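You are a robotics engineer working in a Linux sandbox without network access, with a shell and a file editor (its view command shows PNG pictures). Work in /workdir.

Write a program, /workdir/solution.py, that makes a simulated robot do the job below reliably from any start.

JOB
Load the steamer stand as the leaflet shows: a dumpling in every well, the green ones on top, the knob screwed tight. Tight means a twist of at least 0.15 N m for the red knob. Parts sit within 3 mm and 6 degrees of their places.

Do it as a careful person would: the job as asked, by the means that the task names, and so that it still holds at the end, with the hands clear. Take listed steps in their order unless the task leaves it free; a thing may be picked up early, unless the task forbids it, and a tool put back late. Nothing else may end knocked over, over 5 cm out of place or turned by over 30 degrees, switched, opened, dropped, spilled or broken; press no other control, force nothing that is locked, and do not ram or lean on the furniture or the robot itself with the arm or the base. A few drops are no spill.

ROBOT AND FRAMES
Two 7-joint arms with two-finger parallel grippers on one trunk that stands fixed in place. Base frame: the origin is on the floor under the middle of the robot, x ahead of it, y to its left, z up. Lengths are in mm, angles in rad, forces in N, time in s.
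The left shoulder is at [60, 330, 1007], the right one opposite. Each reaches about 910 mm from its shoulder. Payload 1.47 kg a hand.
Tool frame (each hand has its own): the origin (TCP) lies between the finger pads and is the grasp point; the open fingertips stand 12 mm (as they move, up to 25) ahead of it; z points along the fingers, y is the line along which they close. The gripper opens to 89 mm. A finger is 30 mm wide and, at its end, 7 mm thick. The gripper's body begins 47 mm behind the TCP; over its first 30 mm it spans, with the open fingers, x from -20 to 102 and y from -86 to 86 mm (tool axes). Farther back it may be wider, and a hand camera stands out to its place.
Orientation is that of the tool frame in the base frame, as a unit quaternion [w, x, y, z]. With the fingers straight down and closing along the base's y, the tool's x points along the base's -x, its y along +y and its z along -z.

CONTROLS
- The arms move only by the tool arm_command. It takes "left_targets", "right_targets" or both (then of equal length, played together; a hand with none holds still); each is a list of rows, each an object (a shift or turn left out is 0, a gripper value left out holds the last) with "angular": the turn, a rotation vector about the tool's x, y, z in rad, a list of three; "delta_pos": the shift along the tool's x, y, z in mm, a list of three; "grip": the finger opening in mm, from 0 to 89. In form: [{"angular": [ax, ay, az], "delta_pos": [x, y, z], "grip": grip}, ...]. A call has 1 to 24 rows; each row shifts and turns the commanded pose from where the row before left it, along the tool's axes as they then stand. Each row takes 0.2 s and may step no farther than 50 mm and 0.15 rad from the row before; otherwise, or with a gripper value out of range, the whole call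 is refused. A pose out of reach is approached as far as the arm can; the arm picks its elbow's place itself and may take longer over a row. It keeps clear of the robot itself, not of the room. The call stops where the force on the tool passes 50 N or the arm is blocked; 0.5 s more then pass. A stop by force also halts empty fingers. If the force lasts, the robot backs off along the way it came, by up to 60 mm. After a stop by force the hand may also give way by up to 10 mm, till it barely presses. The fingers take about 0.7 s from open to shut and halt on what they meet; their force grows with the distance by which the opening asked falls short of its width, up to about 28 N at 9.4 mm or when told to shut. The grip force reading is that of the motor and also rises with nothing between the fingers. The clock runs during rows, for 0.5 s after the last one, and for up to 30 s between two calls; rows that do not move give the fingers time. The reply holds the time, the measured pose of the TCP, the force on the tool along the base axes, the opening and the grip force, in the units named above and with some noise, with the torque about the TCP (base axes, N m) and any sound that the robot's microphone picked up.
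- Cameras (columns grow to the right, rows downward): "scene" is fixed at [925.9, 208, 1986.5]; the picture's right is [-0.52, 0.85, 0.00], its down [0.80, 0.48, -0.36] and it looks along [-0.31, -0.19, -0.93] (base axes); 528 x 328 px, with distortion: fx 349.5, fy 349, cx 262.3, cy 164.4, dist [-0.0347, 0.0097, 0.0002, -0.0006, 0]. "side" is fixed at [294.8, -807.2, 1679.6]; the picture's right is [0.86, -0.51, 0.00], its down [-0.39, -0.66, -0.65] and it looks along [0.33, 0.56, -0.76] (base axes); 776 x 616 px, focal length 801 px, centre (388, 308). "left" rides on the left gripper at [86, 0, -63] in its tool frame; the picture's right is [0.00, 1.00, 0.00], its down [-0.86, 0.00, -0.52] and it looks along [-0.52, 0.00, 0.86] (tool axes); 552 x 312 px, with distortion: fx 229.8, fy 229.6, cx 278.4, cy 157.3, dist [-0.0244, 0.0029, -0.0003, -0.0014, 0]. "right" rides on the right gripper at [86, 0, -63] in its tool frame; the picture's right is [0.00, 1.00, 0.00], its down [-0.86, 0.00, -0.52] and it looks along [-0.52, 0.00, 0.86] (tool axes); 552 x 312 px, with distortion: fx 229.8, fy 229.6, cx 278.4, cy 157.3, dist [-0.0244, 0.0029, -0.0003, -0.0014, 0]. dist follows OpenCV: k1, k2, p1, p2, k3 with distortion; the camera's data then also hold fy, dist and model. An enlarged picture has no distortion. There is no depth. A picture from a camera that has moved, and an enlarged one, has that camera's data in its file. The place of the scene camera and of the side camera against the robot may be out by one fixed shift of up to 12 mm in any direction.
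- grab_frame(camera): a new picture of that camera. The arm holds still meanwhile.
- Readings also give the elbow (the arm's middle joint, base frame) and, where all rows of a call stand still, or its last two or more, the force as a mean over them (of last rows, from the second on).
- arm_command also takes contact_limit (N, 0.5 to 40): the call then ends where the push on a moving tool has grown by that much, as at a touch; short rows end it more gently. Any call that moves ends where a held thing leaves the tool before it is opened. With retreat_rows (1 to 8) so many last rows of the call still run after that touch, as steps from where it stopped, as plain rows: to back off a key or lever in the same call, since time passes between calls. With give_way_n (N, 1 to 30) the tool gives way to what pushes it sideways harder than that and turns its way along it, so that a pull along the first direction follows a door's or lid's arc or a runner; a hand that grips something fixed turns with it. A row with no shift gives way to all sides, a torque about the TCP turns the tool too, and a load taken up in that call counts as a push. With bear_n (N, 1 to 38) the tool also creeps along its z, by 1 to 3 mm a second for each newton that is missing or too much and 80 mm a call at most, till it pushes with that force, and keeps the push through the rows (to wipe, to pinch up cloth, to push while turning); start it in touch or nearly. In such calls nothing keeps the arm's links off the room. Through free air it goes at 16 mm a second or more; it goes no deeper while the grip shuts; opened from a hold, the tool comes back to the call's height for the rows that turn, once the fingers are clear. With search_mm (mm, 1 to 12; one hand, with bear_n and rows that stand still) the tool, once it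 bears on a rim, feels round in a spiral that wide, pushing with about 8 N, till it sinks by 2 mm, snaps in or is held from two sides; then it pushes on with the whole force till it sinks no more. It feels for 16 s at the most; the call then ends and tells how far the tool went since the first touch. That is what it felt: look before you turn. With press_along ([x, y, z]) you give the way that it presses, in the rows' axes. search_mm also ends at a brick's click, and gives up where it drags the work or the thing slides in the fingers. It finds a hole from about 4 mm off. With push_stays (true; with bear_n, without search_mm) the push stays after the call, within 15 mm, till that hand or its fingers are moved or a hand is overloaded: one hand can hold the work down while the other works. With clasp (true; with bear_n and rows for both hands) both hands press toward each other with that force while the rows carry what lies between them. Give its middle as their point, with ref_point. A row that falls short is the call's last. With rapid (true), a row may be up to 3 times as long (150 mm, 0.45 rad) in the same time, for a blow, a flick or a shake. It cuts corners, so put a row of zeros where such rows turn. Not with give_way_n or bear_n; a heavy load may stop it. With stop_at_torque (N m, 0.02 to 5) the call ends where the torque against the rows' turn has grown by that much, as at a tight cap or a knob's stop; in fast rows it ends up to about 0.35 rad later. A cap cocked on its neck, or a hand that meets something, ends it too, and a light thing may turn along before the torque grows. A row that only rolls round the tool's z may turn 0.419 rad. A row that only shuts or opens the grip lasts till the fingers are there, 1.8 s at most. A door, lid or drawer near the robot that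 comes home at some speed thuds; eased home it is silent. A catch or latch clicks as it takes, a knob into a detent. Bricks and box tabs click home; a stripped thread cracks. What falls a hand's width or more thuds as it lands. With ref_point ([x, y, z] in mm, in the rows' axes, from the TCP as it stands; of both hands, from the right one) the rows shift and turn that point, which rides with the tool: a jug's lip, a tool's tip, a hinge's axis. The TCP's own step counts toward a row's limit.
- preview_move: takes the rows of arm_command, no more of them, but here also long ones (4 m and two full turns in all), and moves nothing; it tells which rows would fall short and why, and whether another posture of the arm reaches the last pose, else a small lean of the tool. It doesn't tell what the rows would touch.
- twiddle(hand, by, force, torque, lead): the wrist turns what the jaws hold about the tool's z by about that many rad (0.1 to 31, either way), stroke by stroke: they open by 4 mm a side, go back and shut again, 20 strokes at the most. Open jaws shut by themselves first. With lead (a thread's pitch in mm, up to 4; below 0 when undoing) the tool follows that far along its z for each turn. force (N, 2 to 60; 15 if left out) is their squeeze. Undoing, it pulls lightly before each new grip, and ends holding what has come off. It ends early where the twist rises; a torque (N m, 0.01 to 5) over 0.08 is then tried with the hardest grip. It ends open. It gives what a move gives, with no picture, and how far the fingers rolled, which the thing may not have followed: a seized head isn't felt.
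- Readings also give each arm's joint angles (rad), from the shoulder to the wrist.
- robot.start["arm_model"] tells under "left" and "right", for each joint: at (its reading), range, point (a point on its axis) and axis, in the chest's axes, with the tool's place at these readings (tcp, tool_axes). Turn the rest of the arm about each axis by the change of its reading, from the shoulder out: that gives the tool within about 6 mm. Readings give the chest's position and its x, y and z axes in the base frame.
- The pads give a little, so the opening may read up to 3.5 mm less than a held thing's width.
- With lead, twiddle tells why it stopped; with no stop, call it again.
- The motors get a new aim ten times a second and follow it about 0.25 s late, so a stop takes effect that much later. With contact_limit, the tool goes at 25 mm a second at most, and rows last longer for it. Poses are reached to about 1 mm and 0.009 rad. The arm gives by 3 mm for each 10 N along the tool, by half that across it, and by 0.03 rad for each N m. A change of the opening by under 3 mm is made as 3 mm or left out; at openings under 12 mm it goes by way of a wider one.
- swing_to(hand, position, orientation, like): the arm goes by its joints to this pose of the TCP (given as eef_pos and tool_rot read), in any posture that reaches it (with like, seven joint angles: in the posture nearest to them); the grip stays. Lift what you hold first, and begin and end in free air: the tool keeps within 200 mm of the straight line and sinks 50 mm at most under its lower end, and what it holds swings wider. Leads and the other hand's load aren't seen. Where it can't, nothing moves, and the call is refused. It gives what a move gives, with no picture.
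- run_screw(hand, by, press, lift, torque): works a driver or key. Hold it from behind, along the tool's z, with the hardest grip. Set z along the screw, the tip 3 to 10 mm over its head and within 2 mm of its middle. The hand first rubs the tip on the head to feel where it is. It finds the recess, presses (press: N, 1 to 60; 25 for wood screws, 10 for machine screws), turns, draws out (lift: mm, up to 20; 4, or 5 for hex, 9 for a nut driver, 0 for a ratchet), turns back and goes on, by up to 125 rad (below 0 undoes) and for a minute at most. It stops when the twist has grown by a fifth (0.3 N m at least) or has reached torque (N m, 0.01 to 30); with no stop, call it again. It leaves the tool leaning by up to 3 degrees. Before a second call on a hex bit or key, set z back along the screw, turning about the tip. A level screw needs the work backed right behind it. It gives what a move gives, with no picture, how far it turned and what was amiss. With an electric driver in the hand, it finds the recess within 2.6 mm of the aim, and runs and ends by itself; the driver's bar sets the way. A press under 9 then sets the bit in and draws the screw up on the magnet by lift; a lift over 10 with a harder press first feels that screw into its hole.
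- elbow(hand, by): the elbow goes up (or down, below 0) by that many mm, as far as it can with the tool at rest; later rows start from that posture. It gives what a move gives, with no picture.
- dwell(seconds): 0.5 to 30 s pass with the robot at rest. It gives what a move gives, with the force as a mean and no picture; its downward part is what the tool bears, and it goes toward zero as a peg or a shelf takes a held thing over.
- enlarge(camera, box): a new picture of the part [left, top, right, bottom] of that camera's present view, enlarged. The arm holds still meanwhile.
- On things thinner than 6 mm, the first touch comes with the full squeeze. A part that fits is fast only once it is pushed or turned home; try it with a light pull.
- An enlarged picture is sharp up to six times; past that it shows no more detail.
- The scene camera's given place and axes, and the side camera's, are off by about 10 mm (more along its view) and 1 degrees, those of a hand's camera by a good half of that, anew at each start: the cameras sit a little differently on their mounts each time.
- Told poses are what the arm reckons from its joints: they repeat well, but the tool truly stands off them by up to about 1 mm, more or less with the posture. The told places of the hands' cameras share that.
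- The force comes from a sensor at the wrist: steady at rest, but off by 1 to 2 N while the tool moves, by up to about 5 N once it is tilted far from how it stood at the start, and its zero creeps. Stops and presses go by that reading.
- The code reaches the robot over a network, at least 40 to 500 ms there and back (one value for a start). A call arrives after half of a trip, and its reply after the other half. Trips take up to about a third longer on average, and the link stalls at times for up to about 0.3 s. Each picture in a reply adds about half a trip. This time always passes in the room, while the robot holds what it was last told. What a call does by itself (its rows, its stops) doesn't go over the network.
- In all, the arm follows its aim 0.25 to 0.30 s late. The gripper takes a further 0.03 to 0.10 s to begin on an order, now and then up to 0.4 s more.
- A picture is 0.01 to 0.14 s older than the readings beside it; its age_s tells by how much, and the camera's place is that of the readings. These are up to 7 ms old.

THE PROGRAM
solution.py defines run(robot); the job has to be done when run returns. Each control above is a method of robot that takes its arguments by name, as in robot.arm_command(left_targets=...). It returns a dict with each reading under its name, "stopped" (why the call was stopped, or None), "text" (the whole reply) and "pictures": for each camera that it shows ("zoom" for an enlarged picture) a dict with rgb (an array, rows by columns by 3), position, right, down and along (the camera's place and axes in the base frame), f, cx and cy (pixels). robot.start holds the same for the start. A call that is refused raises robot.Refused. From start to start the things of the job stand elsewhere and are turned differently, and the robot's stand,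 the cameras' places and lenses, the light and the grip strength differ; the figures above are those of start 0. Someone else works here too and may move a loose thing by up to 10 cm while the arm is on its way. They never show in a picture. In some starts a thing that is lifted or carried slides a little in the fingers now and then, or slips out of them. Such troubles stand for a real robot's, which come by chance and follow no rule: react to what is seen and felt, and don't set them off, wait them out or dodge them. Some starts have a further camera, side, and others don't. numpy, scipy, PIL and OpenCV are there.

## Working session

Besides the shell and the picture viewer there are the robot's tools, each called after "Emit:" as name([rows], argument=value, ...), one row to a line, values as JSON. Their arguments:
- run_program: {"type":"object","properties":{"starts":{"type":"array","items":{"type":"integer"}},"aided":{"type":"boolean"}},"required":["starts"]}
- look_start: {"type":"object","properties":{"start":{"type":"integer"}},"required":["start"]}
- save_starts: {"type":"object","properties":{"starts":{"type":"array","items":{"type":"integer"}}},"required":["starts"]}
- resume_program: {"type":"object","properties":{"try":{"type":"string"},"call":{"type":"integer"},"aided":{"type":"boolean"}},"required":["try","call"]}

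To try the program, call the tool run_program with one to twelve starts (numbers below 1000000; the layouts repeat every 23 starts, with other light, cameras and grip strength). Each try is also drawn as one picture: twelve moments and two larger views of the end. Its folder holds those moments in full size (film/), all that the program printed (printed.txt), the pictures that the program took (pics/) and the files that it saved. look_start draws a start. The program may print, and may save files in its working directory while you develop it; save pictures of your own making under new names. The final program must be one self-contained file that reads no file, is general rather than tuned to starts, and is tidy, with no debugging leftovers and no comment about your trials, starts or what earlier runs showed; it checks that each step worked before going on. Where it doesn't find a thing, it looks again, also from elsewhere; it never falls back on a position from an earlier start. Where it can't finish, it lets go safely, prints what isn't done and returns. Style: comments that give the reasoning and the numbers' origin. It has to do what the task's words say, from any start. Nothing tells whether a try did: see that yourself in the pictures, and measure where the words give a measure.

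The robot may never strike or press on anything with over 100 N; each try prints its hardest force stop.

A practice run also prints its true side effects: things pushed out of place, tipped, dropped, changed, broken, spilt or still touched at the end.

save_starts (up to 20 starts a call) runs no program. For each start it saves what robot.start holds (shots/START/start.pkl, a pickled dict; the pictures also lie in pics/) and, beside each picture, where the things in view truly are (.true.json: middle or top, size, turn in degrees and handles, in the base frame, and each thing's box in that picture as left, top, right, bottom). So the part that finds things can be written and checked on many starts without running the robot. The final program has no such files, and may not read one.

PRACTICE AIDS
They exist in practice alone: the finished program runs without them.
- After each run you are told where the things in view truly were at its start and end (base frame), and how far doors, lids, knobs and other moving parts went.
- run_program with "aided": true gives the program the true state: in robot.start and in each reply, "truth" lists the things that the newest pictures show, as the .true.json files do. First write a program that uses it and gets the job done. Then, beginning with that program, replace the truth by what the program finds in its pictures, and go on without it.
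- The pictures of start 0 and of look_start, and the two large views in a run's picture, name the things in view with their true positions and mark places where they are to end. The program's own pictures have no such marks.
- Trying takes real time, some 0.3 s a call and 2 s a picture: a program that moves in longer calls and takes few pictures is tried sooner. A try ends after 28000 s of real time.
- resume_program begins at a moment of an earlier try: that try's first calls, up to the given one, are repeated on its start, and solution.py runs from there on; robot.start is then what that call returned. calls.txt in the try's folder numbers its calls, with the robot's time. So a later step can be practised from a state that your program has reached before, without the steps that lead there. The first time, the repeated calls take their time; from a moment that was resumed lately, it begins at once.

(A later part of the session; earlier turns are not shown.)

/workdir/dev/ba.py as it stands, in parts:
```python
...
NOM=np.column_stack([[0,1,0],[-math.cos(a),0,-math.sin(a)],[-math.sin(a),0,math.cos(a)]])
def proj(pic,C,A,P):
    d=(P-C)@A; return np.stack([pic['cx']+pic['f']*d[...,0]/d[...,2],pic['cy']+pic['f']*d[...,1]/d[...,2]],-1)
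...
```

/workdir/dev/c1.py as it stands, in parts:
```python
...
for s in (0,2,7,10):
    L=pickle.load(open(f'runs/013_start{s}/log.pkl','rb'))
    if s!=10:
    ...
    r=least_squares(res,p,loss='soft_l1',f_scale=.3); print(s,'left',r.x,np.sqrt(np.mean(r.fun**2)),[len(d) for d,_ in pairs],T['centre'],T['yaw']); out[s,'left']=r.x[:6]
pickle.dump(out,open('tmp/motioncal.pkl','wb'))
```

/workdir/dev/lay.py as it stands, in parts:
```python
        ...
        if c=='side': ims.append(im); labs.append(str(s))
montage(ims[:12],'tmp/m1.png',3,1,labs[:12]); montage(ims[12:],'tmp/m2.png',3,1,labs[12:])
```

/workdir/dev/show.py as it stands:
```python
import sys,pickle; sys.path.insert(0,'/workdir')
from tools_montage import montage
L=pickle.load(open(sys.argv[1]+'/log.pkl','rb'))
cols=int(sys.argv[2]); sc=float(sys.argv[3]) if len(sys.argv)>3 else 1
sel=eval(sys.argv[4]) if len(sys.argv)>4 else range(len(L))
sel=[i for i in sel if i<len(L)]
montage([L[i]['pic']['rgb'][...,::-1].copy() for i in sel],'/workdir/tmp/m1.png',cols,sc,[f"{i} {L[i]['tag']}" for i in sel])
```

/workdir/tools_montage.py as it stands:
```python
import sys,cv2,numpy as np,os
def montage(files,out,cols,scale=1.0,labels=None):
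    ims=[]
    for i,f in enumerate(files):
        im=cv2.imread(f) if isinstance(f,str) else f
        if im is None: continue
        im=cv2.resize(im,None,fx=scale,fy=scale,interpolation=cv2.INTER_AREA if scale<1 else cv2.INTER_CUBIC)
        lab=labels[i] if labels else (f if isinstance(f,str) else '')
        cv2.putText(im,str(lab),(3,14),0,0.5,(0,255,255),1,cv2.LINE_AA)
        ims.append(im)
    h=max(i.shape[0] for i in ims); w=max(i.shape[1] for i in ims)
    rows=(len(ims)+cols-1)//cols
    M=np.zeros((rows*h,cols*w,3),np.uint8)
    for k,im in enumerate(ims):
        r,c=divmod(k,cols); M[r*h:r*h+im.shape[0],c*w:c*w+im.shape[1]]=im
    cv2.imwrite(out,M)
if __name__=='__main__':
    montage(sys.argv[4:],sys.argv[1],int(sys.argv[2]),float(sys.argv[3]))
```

```bash
cd /workdir && cat > dev/c2.py <<'E'
from ba import *
from scipy.ndimage import map_coordinates, gaussian_filter
MC=pickle.load(open('tmp/motioncal.pkl','rb'))
OFF={'left':np.array([86.3,-.45,-63.2]),'right':np.array([86.1,0,-63.3])}
def cam(x): return x[:3], Rot.from_rotvec(np.radians(x[3:6])).as_matrix()@NOM
# model parameters
names='zo zs xf yo xb yb zb zp xp xt'.split()
m0=dict(zo=12.,zs=24.6,xf=15.5,yo=6.8,xb=8,yb=14,zb=7.5,zp=1,xp=-14.5,xt=13)
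def edges(m,shut,side):
    g=0 if shut else 44.43; z=m['zs'] if shut else m['zo']
    E=[((m['xt'],2.6,0),(m['xt'],5.2,0),(0,0,1),4)]
    E.append(((m['xf'],m['yo'],-4),(m['xf'],m['yo'],-12 if shut else -9),(0,1,0),8))
    if shut:
        E.append(((m['xb'],m['yb'],-10),(m['xb'],m['yb'],-34),(0,1,0),20))
        E.append(((m['xb'],9.5,-m['zb']),(m['xb'],12.5,-m['zb']),(0,0,1),4))
    else:
        E.append(((10,0,-m['zp']),(-10,0,-m['zp']),(0,-1,0),12))
        E.append(((m['xp'],0,-5),(m['xp'],0,-30),(0,-1,0),20))
    P=[];D=[];O=[];K=[]
    for k,(a,b,o,n) in enumerate(E):
        a=np.array(a,float);b=np.array(b,float)
        for t in np.linspace(0,1,n): P.append(a+(b-a)*t);D.append(b-a);O.append(o);K.append(k)
    f=np.array([1,side,1]); return (np.array(P)+[0,g,z])*f,np.array(D)*f,np.array(O)*f,np.array(K)
def gray(pic): return gaussian_filter(pic['rgb'].astype(np.float32).mean(2),.7)
def samp(g,uv): return map_coordinates(g,[uv[...,1]-.5,uv[...,0]-.5],order=1,mode='nearest')
def normals(pic,C,A,P,D,O):
    uv=proj(pic,C,A,P); t=proj(pic,C,A,P+D*.01)-uv; n=t[:,::-1]*[1,-1]; n/=np.linalg.norm(n,axis=1)[:,None]
    return uv,n*np.sign(((proj(pic,C,A,P+O*.1)-uv)*n).sum(1))[:,None]
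def fit(pics,h,m):
    G=[gray(p) for p,_,_ in pics]; x=np.r_[OFF[h],0,0,0]; C,A=cam(x)
    sh=np.stack(np.meshgrid(*[np.arange(-13,13.1,1.)]*3),-1).reshape(-1,3); sc=0
    for (pic,shut,sides),g in zip(pics,G):
        lg=np.log(g+15)
        for s in sides:
            P,D,O,K=edges(m,shut,s); uv,n=normals(pic,C,A,P,D,O); P=P[::2];n=n[::2]
            uv=proj(pic,C+sh[:,None],A,P); sc=sc+np.clip(samp(lg,uv+6*n)-samp(lg,uv-6*n),0,.5).sum(1)
    x[:3]+=sh[np.argmax(sc)]
    for reach in (12,8,5,4):
        C,A=cam(x); obs=[]
        for i,((pic,shut,sides),g) in enumerate(zip(pics,G)):
            for s in sides:
                P,D,O,K=edges(m,shut,s); uv,n=normals(pic,C,A,P,D,O)
                t=np.arange(-reach,reach+.01,.25); pr=samp(g,uv[:,None]+t[:,None]*n[:,None])
                d=(pr[:,4:]-pr[:,:-4]); k=np.argmax(d/(pr[:,:-4]+30) if reach>5 else d,1); 
                w=np.clip(d-.5*d.max(1)[:,None],0,None)*(abs(np.arange(d.shape[1])-k[:,None])<10)+1e-9
                e=uv+n*((w*t[2:-2]).sum(1)/w.sum(1))[:,None]
                ok=(d.max(1)>5)&(uv[:,1]<305)
                obs.append((i,s,e,n,ok))
        x=least_squares(lambda x:res(x,m,pics,obs),x,loss='soft_l1',f_scale=.3).x
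    return x,obs
def res(x,m,pics,obs,per=False):
    C,A=cam(x); r=[]
    for i,s,e,n,ok in obs:
        pic,shut,_=pics[i]; P,_,_,K=edges(m,shut,s); q=((proj(pic,C,A,P)-e)*n).sum(1)
        r.append((shut,s,[round(float(np.median(q[ok&(K==k)])),2) if (ok&(K==k)).any() else None for k in range(4)]) if per else q[ok])
    return r if per else np.concatenate(r)
DATA={}
for s in (0,2,7,10):
    L=pickle.load(open(f'runs/013_start{s}/log.pkl','rb'))
    for h in('right','left'):
        g=lambda t:[e['pic'] for e in L if e['tag']==h+t][0]
        DATA[s,h]=[(g('_openL'),0,[-1]),(g('_openR'),0,[1]),(g('_shut'),1,[-1,1])]
m=dict(m0)
for it in range(3):
    F={k:fit(p,k[1],m) for k,p in DATA.items()}; keys=list(F)
    def joint(p):
        mm=dict(zip(names,p)); X=p[len(names):].reshape(-1,6); r=[res(x,mm,DATA[k],F[k][1]) for k,x in zip(keys,X)]
        for k,x in zip(keys,X):
            if k in MC:
                d=x-np.r_[OFF[k[1]],0,0,0]-MC[k]; dc=d[:3]@NOM
                r.append(np.r_[dc/[.4,.4,2.5 if k[1]=='right' else .7],d[3:]/.1]*.5)
        r.append((p[:len(names)]-[m0[n] for n in names])*.1)
        return np.concatenate(r)
    r=least_squares(joint,np.r_[[m[n] for n in names],np.ravel([F[k][0] for k in keys])],loss='soft_l1',f_scale=.3)
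    m=dict(zip(names,r.x)); print({k:round(float(v),2) for k,v in m.items()})
ims=[]
for k,p in DATA.items():
    x,obs=fit(p,k[1],m); d=x-np.r_[OFF[k[1]],0,0,0]; rr=res(x,m,p,obs)
    print(k,d,'mad',np.median(abs(rr)).round(2),len(rr),'diff',np.r_[(d-MC[k])[:3]@NOM,(d-MC[k])[3:]] if k in MC else '')
    print('    ',res(x,m,p,obs,True))
    if k[1]=='left' and k[0] in(0,2):
      for pic,shut,sides in p:
        im=cv2.resize(pic['rgb'][...,::-1],None,fx=2,fy=2,interpolation=cv2.INTER_CUBIC)
        for s in sides:
            for u,v in proj(pic,*cam(x),edges(m,shut,s)[0]): cv2.circle(im,(int(u*2),int(v*2)),1,(0,0,255),-1)
        ims.append(im[:,200:900])
montage(ims,'tmp/m1.png',3,.9)
E
time python3 dev/c2.py
```

```text
{'zo': 10.94, 'zs': 23.16, 'xf': 16.7, 'yo': 6.44, 'xb': 16.29, 'yb': 12.39, 'zb': 13.76, 'zp': -0.09, 'xp': -14.57, 'xt': 15.0}
{'zo': 10.03, 'zs': 22.08, 'xf': 17.24, 'yo': 6.13, 'xb': 19.34, 'yb': 11.63, 'zb': 15.48, 'zp': -0.96, 'xp': -14.41, 'xt': 15.99}
{'zo': 9.96, 'zs': 22.0, 'xf': 17.51, 'yo': 5.94, 'xb': 17.11, 'yb': 11.72, 'zb': 12.81, 'zp': -0.98, 'xp': -14.42, 'xt': 16.02}
(0, 'right') [-4.9  -2.09  0.86  0.63  0.26  0.69] mad 0.16 148 diff [ 0.27 -0.35  0.9  -0.   -0.09  0.24]
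     [(0, -1, [0.09, -0.4, 0.03, -0.03]), (0, 1, [-0.06, 0.25, 0.15, 0.09]), (1, -1, [0.07, -0.08, 0.46, -1.06]), (1, 1, [-0.07, -0.12, 3.5, -1.61])]
(0, 'left') [ 4.17  0.82 -9.73  0.56  0.07  0.6 ] mad 0.12 135 diff [-0.09  0.27 -0.16 -0.09 -0.04 -0.01]
     [(0, -1, [-0.02, -0.14, 0.02, 0.02]), (0, 1, [-0.13, -0.52, -0.01, -0.02]), (1, -1, [0.06, 0.03, 1.21, -0.51]), (1, 1, [0.14, 0.09, 0.64, 0.29])]
(2, 'right') [5.19 0.61 3.29 0.57 0.51 0.48] mad 0.2 110 diff [ 0.04 -0.2  -0.04  0.03 -0.16  0.12]
     [(0, -1, [0.02, -0.47, 0.05, 0.2]), (0, 1, [-0.43, 0.22, 0.1, 0.13]), (1, -1, [-0.15, 0.08, 1.29, 2.21]), (1, 1, [0.04, -0.13, 0.45, None])]
(2, 'left') [-3.82 -2.28  3.1   0.55  0.11  0.18] mad 0.14 114 diff [ 0.3   0.1  -0.08  0.07  0.13  0.06]
     [(0, -1, [-0.03, 0.17, 0.11, 0.1]), (0, 1, [-0.03, 0.16, 0.07, 0.45]), (1, -1, [-0.27, 0.27, 0.09, None]), (1, 1, [-0.05, -0.13, 3.28, None])]
(7, 'right') [ 3.12 -1.97 -0.19 -0.14 -0.33  0.13] mad 0.14 133 diff [ 0.37 -0.22  0.46  0.25 -0.09  0.11]
     [(0, -1, [-0.05, -0.52, 0.08, -0.06]), (0, 1, [-0.15, -0.04, -0.04, 0.05]), (1, -1, [0.04, 0.42, 0.12, 0.11]), (1, 1, [0.07, -0.74, 1.87, None])]
(7, 'left') [-3.62  1.   -0.1  -0.11  0.42 -0.17] mad 0.22 126 diff [-0.22 -0.12 -0.14 -0.1  -0.01 -0.02]
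     [(0, -1, [-0.06, 0.3, 0.15, 0.2]), (0, 1, [-0.16, -0.15, 0.13, 0.12]), (1, -1, [-0.1, 0.15, 2.73, -2.16]), (1, 1, [-0.14, 0.23, 1.93, -0.06])]
(10, 'right') [ 0.61 -3.1  -6.28 -0.02 -0.12  0.84] mad 0.28 146 diff 
     [(0, -1, [-0.18, -0.47, 0.22, -0.09]), (0, 1, [-0.03, 0.09, -0.06, 0.12]), (1, -1, [0.23, 0.8, 0.04, -0.13]), (1, 1, [0.21, -0.79, 2.73, -2.43])]
(10, 'left') [ 0.81  2.52  0.99 -0.33 -0.28 -0.77] mad 0.14 121 diff [-0.72 -0.    0.72 -0.26  0.01 -0.14]
     [(0, -1, [0.08, 0.04, -0.08, 0.2]), (0, 1, [-0.06, -0.33, 0.11, -0.01]), (1, -1, [0.05, -0.23, 2.73, None]), (1, 1, [-0.03, 0.41, 0.24, None])]
real	0m34.661s
user	0m34.793s
sys	0m0.533s
```

View /workdir/tmp/m1.png

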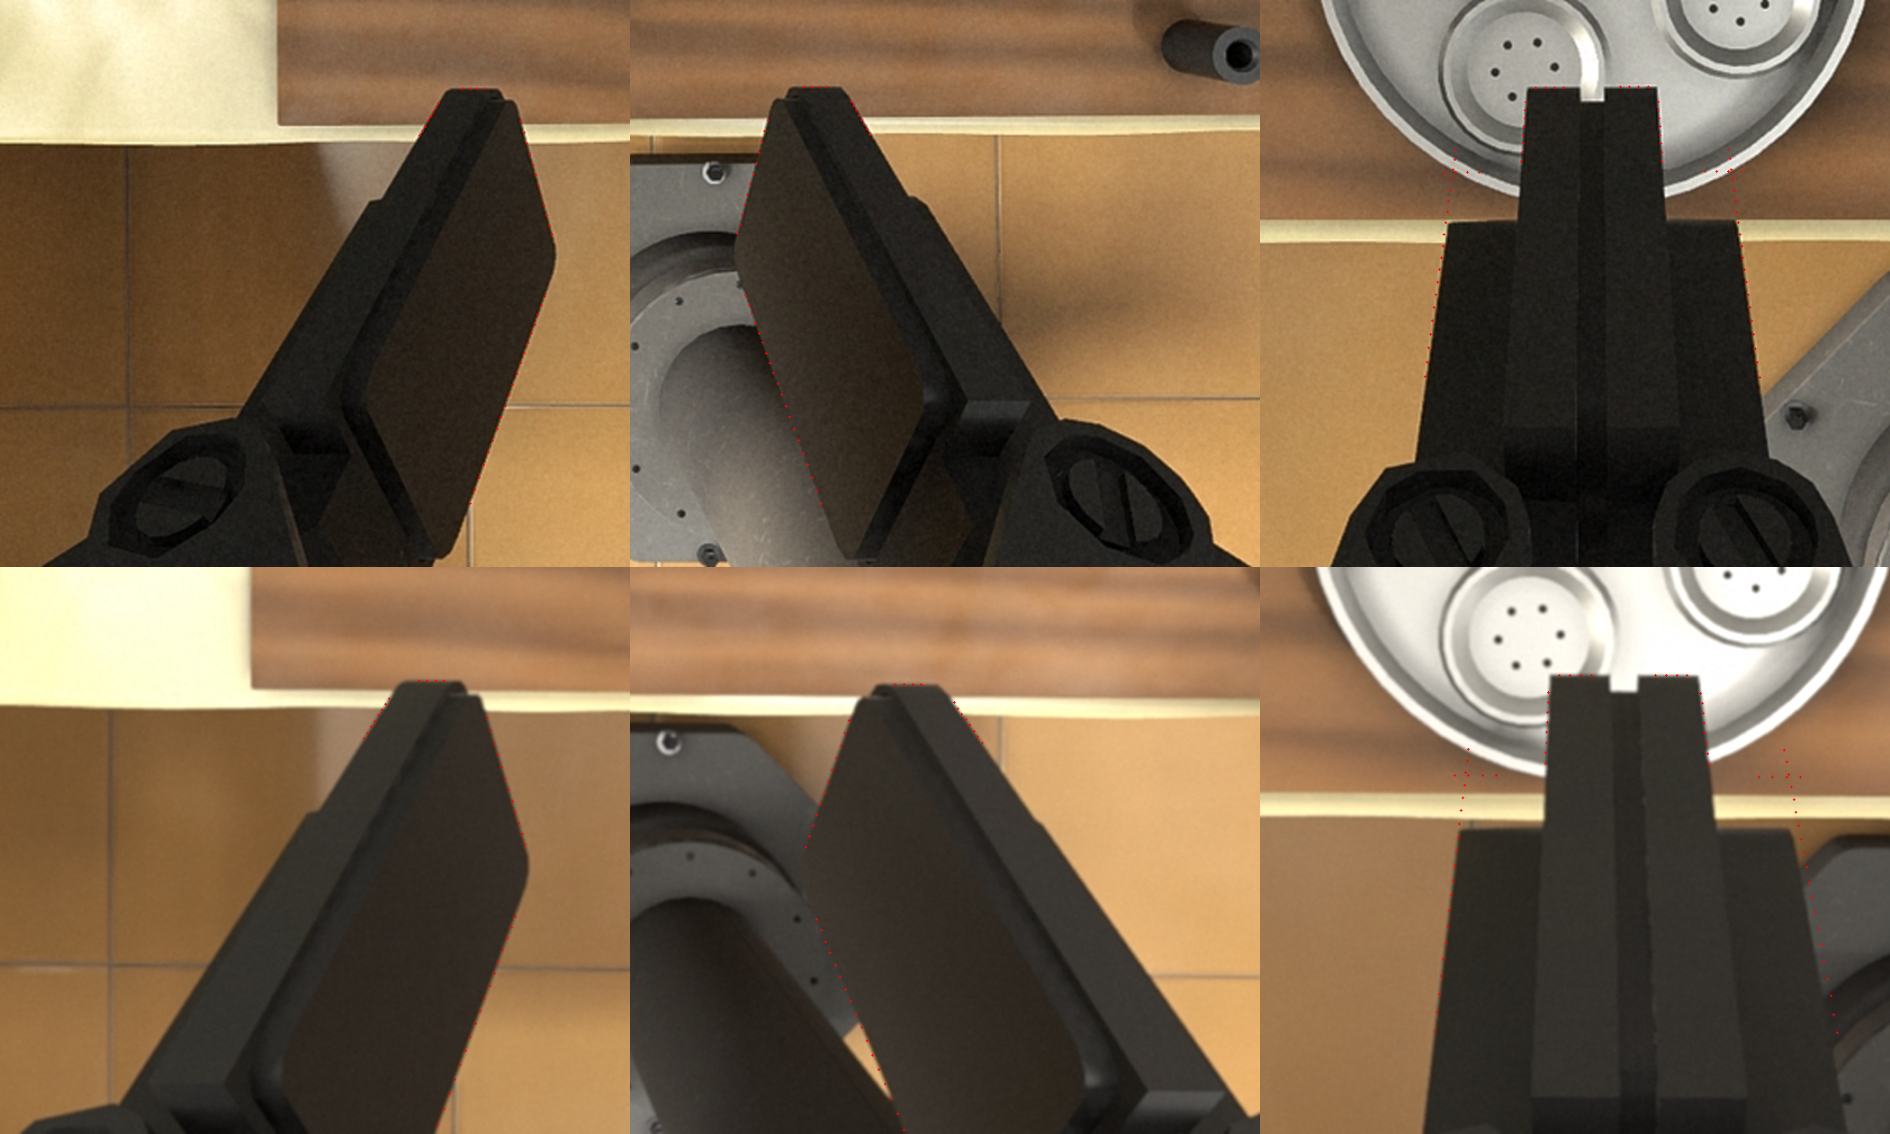

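```bash
cd /workdir && sed -i "s/^m0=.*/m0=dict(zo=11.,zs=23.1,xf=16.3,yo=6.4,xb=8.5,yb=13.2,zb=12.3,zp=0,xp=-14.5,xt=15)/; s/(m\['xb'\],m\['yb'\],-10),(m\['xb'\],m\['yb'\],-34)/(m['xb'],m['yb'],-15),(m['xb'],m['yb'],-38)/; s/(m\['xb'\],9.5,-m\['zb'\]),(m\['xb'\],12.5,-m\['zb'\])/(m['xb'],8.5,-m['zb']),(m['xb'],12,-m['zb'])/; s/reach in (12,8,5,4)/reach in (12,12,8,5,4)/" dev/c2.py && python3 dev/c2.py
```

```text
{'zo': 9.65, 'zs': 21.64, 'xf': 17.5, 'yo': 5.96, 'xb': 9.4, 'yb': 12.83, 'zb': 10.87, 'zp': -1.32, 'xp': -14.4, 'xt': 16.36}
{'zo': 9.59, 'zs': 21.56, 'xf': 17.55, 'yo': 5.94, 'xb': 9.53, 'yb': 12.8, 'zb': 10.3, 'zp': -1.35, 'xp': -14.38, 'xt': 16.42}
{'zo': 8.56, 'zs': 20.37, 'xf': 17.54, 'yo': 5.94, 'xb': 8.88, 'yb': 12.91, 'zb': 8.19, 'zp': -2.4, 'xp': -14.38, 'xt': 17.4}
(0, 'right') [-5.01 -2.2   0.75  0.58  0.41  0.66] mad 0.12 144 diff [ 0.16 -0.19  0.87 -0.05  0.06  0.2 ]
     [(0, -1, [0.02, -0.49, -0.23, -0.07]), (0, 1, [-0.02, 0.17, -0.03, -0.02]), (1, -1, [-0.03, -0.23, -0.12, 1.34]), (1, 1, [-0.13, 0.01, -0.21, 1.16])]
(0, 'left') [ 4.02  0.89 -9.85  0.58  0.2   0.62] mad 0.08 141 diff [-0.02  0.46 -0.18 -0.07  0.1   0.02]
     [(0, -1, [0.08, -0.17, -0.14, -0.01]), (0, 1, [0.01, -0.48, -0.2, -0.1]), (1, -1, [0.01, 0.01, 0.05, 0.98]), (1, 1, [0.09, -0.0, 0.03, 0.06])]
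(2, 'right') [4.91 0.6  2.95 0.59 0.69 0.45] mad 0.19 109 diff [ 0.02  0.22 -0.18  0.05  0.02  0.09]
     [(0, -1, [0.35, -0.06, 0.18, -0.57]), (0, 1, [-0.28, 0.46, 0.33, -0.02]), (1, -1, [-0.08, 0.16, 0.1, -0.77]), (1, 1, [0.14, -0.1, 0.14, -0.51])]
(2, 'left') [-3.86 -2.55  3.08  0.45  0.14  0.1 ] mad 0.13 125 diff [ 0.04  0.14 -0.07 -0.03  0.16 -0.02]
     [(0, -1, [0.07, 0.15, 0.04, 0.06]), (0, 1, [0.25, 0.37, 0.11, 0.19]), (1, -1, [-0.03, -0.1, 0.04, -3.4]), (1, 1, [0.19, 0.2, -0.16, -0.26])]
(7, 'right') [ 3.03 -2.55 -0.25 -0.33 -0.28 -0.06] mad 0.13 139 diff [-0.21 -0.11  0.45  0.06 -0.04 -0.07]
     [(0, -1, [0.0, -0.53, -0.04, -0.23]), (0, 1, [-0.13, 0.24, 0.13, -0.08]), (1, -1, [0.05, -0.3, 0.03, -0.49]), (1, 1, [0.05, -0.02, -0.11, 0.03])]
(7, 'left') [-3.73  1.13 -0.24 -0.08  0.56 -0.12] mad 0.13 133 diff [-0.1   0.05 -0.21 -0.06  0.13  0.03]
     [(0, -1, [0.02, 0.24, 0.06, 0.17]), (0, 1, [0.03, -0.14, 0.01, 0.05]), (1, -1, [-0.08, 0.21, 0.14, 0.38]), (1, 1, [-0.1, 0.04, 0.2, -0.3])]
(10, 'right') [ 0.26 -4.04 -6.6  -0.34  0.18  0.57] mad 0.1 153 diff 
     [(0, -1, [0.02, -0.75, -0.18, -0.05]), (0, 1, [0.1, 0.08, -0.05, 0.03]), (1, -1, [0.02, -0.17, 0.0, -0.04]), (1, 1, [0.01, 0.06, -0.11, 0.63])]
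(10, 'left') [ 0.68  2.93  0.84 -0.19 -0.18 -0.63] mad 0.13 129 diff [-0.31  0.18  0.67 -0.13  0.11 -0.  ]
     [(0, -1, [0.16, 0.17, 0.1, 0.07]), (0, 1, [0.02, -0.25, -0.02, -0.2]), (1, -1, [-0.02, 0.23, 0.01, 0.05]), (1, 1, [-0.03, -0.07, 0.2, -0.49])]
```

```bash
cd /workdir && cat dev/g1.py dev/e6.py; python3 - <<'E'
import json,glob,numpy as np
for s in range(23):
    T={}
    for f in glob.glob(f'shots/{s}/pics/*.true.json'):
        for t in json.load(open(f))['things']: T[t['name'],tuple(t['centre'])]=t
    S=[t for t in T.values() if t['name']=='steamer stand'][0]['centre']
    odd=[(t['name'][:6],int(t['centre'][0]-S[0]),int(t['centre'][1]-S[1]),t['tilt']) for t in T.values() if t['tilt']>3]
    print(s,S[:2],int(np.hypot(S[0]-60,S[1]-330)),int(np.hypot(S[0]-60,S[1]+330)),odd)
E
```

```text
import sys,pickle; sys.path.insert(0,'/workdir'); sys.path.insert(0,'/workdir/dev')
from base import *
from tools_montage import montage
L=pickle.load(open('runs/007_start0/log.pkl','rb'))
def proj(pic,P):
    d=np.atleast_2d(P)-pic['position']; z=d@pic['along']
    return np.stack([pic['cx']+pic['f']*(d@pic['right'])/z,pic['cy']+pic['f']*(d@pic['down'])/z],-1)
ims=[];labs=[]
for e in L:
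    if e['tag'] not in ('front89','front20','front0','side20','sidewide','frontwide'): continue
    p=np.array(e['state']['right_eef_pos']);R=q2R(e['state']['right_tool_rot']);pic=e['pic']
    # rectify onto the tool's mid plane, 3 px per mm
    s=3 if 'wide' not in e['tag'] else 1.8
    zz,aa=np.meshgrid((np.arange(750)-630)/s,(np.arange(660)-330)/s)
    ax=R[:,1] if 'front' in e['tag'] else R[:,0]
    P=p+zz[...,None]*R[:,2]+aa[...,None]*ax
    uv=proj(pic,P.reshape(-1,3)).reshape(660,750,2).astype(np.float32)
    im=cv2.remap(pic['rgb'][...,::-1].copy(),uv[...,0],uv[...,1],cv2.INTER_LINEAR)
    im=(255*(im/255)**0.6).astype(np.uint8)
    for k in range(-340,41,20):
        x=int(630+k*s); cv2.line(im,(x,0),(x,660),(255,255,0) if k==0 else (120,120,0),1); cv2.putText(im,str(k),(x,650),0,0.33,(0,0,255))
    for k in range(-180,181,20):
        y=int(330+k*s); cv2.line(im,(0,y),(750,y),(255,255,0) if k==0 else (120,120,0),1); cv2.putText(im,str(k),(715,y),0,0.33,(0,0,255))
    ims.append(im);labs.append(e['tag'])
montage(ims,'tmp/m1.png',3,1,labs)
def side(d,P,half=110,tag='side'): d.zoom_at('side',P,half,tag)
def put(d,h,R,off,P,**k): return d.go(h,np.array(P,float)-R@off,R,**k)
def force(d,h,t=.5):
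    r=d.upd(d.r.dwell(seconds=t)); print('   F',r[h+'_mean force'],r[h+'_ft_torque'],r[h+'_eef_pos'],'gap',r[h+'_finger_gap'],r[h+'_grasp_force']); return r
def spacer(d,S,P,hgt,seat,pitch=33,yaw=0,err=(0,0)):
    R=att(0,pitch); off=np.array([0,0,15.]); g=max(18,hgt-12)
    put(d,'right',R,off,[*P,1000],grip=34); put(d,'right',R,off,[*P,769+g+30]); put(d,'right',R,off,[*P,769+g],step=10); force(d,'right')
    d.grip('right',0); put(d,'right',R,off,[*P,960+g]); R=att(yaw,pitch)
    S=np.array(S)+err
    put(d,'right',R,off,[*S,943+g]); put(d,'right',R,off,[*S,943+g]); force(d,'right'); d.zoom('right',[218,130,338,250],'spacer')
    r=put(d,'right',R,off,[*S,915+g],step=4,contact_limit=4); force(d,'right')
    if 915>seat: r=put(d,'right',R,off,[*S,seat+g-3],step=10,contact_limit=4); force(d,'right')
    side(d,[*S,860])
    d.grip('right',28); p,R=d.pose('right'); d.go('right',p-R[:,2]*50,R); d.go('right',p-R[:,2]*50+[0,0,1000-p[2]]); d.go('right',[480,-150,1000])
def plate(d,S,P,phi,seat):
    u=lambda a:np.array([math.cos(math.radians(a)),math.sin(math.radians(a))])
    R=att(phi-90); off=np.array([0,-72,24.6])
    put(d,'left',R,off,[*P,1000],grip=14); put(d,'left',R,off,[*P,800]); put(d,'left',R,off,[*P,773.7],step=8); force(d,'left')
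    d.zoom('left',[0,60,300,312],'plate0')
    d.grip('left',0); put(d,'left',R,off,[*P,800],step=10); force(d,'left'); d.zoom('left',[0,60,300,312],'plate1')
    put(d,'left',R,off,[*P,965]); R=att(90); put(d,'left',R,off,[*S,965]); put(d,'left',R,off,[*S,948]); force(d,'left'); d.zoom('left',[0,60,300,312],'plate2')
    put(d,'left',R,off,[*S,920],step=4,contact_limit=3); force(d,'left')
    put(d,'left',R,off,[*S,seat+4.7-3],step=10,contact_limit=3); force(d,'left'); side(d,[*S,860])
    d.grip('left',12); p,R=d.pose('left'); d.go('left',p+[0,0,25],step=10); d.go('left',[p[0]-20,p[1],1000]); d.go('left',[450,350,1000]); side(d,[*S,860])
def dumpling(d,S,P,well,floor,pitch=18):
    R=att(0,pitch); off=np.array([4,0,18.]); W=np.array(S)+43*np.array([math.cos(math.radians(well)),math.sin(math.radians(well))])
    put(d,'right',R,off,[*P,1000],grip=48); put(d,'right',R,off,[*P,810]); put(d,'right',R,off,[*P,781],step=10); d.grip('right',34)
    put(d,'right',R,off,[*P,980]); psi=well-180; psi=psi-360 if psi>0 else psi
    if psi<-170: put(d,'right',att(psi/2,pitch),off,[*P,980])
    R=att(psi,pitch); put(d,'right',R,off,[*W,980]); put(d,'right',R,off,[*W,floor+30]); force(d,'right'); put(d,'right',R,off,[*W,floor+14.5],step=5); force(d,'right')
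    d.grip('right',44); put(d,'right',R,off,[*W,980]); side(d,[*S,860]); put(d,'right',att(psi/2,pitch),off,[500,-150,1000])
def run(robot):
    d=Dev(robot); S=[578,40]
    d.go('left',[450,350,1000])
    spacer(d,S,[521,-64],22,774)
    plate(d,S,[600,204],130,796)
    dumpling(d,S,[487,-151],135,799)
    dumpling(d,S,[559,-146],225,799)
    dumpling(d,S,[630,-151],315,799)
    d.save()
0 [578.0, 40.0] 593 636 [('steame', 53, 542, 7), ('spinac', 115, -445, 29)]
1 [578.0, 90.0] 570 666 [('wheat ', 115, -260, 31), ('spinac', -44, -517, 159)]
2 [578.0, -10.0] 619 608 [('short ', 125, -194, 90)]
3 [678.0, 90.0] 662 747 [('wheat ', -9, -481, 71)]
4 [678.0, 40.0] 682 720 [('steame', -5, 547, 7), ('wheat ', 17, -519, 159), ('wheat ', -80, -479, 71)]
5 [628.0, -60.0] 689 628 [('wheat ', 42, -516, 159)]
6 [628.0, 40.0] 637 677 []
7 [628.0, 40.0] 637 677 []
8 [628.0, -60.0] 689 628 [('long s', 138, -84, 90)]
9 [578.0, -10.0] 619 608 [('wheat ', 56, -520, 161)]
10 [678.0, 40.0] 682 720 []
11 [628.0, -10.0] 661 651 []
12 [578.0, -10.0] 619 608 [('wheat ', -56, -479, 70), ('wheat ', 116, -339, 27)]
13 [578.0, -10.0] 619 608 [('wheat ', -85, -481, 71)]
14 [628.0, -10.0] 661 651 [('wheat ', 115, -245, 31)]
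15 [628.0, -60.0] 689 628 [('wheat ', -110, -471, 36)]
16 [628.0, -10.0] 661 651 [('wheat ', 116, -455, 26), ('wheat ', 115, -247, 29)]
17 [628.0, -10.0] 661 651 []
18 [622.0, 47.0] 629 676 [('wheat ', 158, -61, 159), ('wheat ', 115, -230, 30), ('spinac', -94, -473, 28)]
19 [628.0, -10.0] 661 651 [('wheat ', 27, -473, 29), ('wheat ', 117, -403, 26)]
20 [578.0, 90.0] 570 666 []
21 [678.0, 40.0] 682 720 [('steame', -35, 542, 7), ('wheat ', 114, -204, 34), ('wheat ', -107, -519, 159)]
22 [624.0, -8.0] 657 649 [('steame', 18, 542, 7)]
```

```bash
cd /workdir && python3 - <<'E'
import pickle
for r in ('009_start0','007_start0','006_start0','010_start0','012_start0'):
    try:
        L=pickle.load(open(f'runs/{r}/log.pkl','rb')); print(r,[(i,e['tag']) for i,e in enumerate(L)])
    except Exception as e: print(r,e)
E
```

```text
009_start0 [(0, 'fing89'), (1, 'fing60'), (2, 'fing30'), (3, 'fing0'), (4, 'fing0z'), (5, 'fing89l'), (6, 'fing89r'), (7, 'cal'), (8, 'cal'), (9, 'cal'), (10, 'cal'), (11, 'cal'), (12, 'cal'), (13, 'cal'), (14, 'cal'), (15, 'cal'), (16, 'cal'), (17, 'cal'), (18, 'cal'), (19, 'plate'), (20, 'hub'), (21, 'plate'), (22, 'plate'), (23, 'hub'), (24, 'plate'), (25, 'plate'), (26, 'plate'), (27, 'hub'), (28, 'plate'), (29, 'hub'), (30, 'rod'), (31, 'foot'), (32, 'rod'), (33, 'foot'), (34, 'rod'), (35, 'rod')]
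007_start0 [(0, 'front89'), (1, 'front45'), (2, 'front20'), (3, 'frontwide'), (4, 'fronttip'), (5, 'front0'), (6, 'side89'), (7, 'side45'), (8, 'side20'), (9, 'sidewide'), (10, 'sidetip'), (11, 'side289'), (12, 'side245'), (13, 'side220'), (14, 'side2wide'), (15, 'side2tip')]
006_start0 [(0, 'left')]
010_start0 [(0, 'right'), (1, 'right'), (2, 'right'), (3, 'right'), (4, 'right'), (5, 'right'), (6, 'right'), (7, 'right'), (8, 'right'), (9, 'right'), (10, 'right'), (11, 'right'), (12, 'right'), (13, 'right')]
012_start0 [(0, 'spacer'), (1, 'side'), (2, 'plate0'), (3, 'plate1'), (4, 'plate2'), (5, 'side'), (6, 'side'), (7, 'side'), (8, 'side'), (9, 'side')]
```

```bash
cd /workdir && python3 dev/show.py runs/009_start0 3 1.1 "[30,31,32,33,34,35]" && cp tmp/m1.png tmp/m2.png && python3 dev/show.py runs/012_start0 3 1.1 "[0,3,4]" && cp tmp/m1.png tmp/m3.png && python3 dev/g1.py
```

```text
(no output)
```

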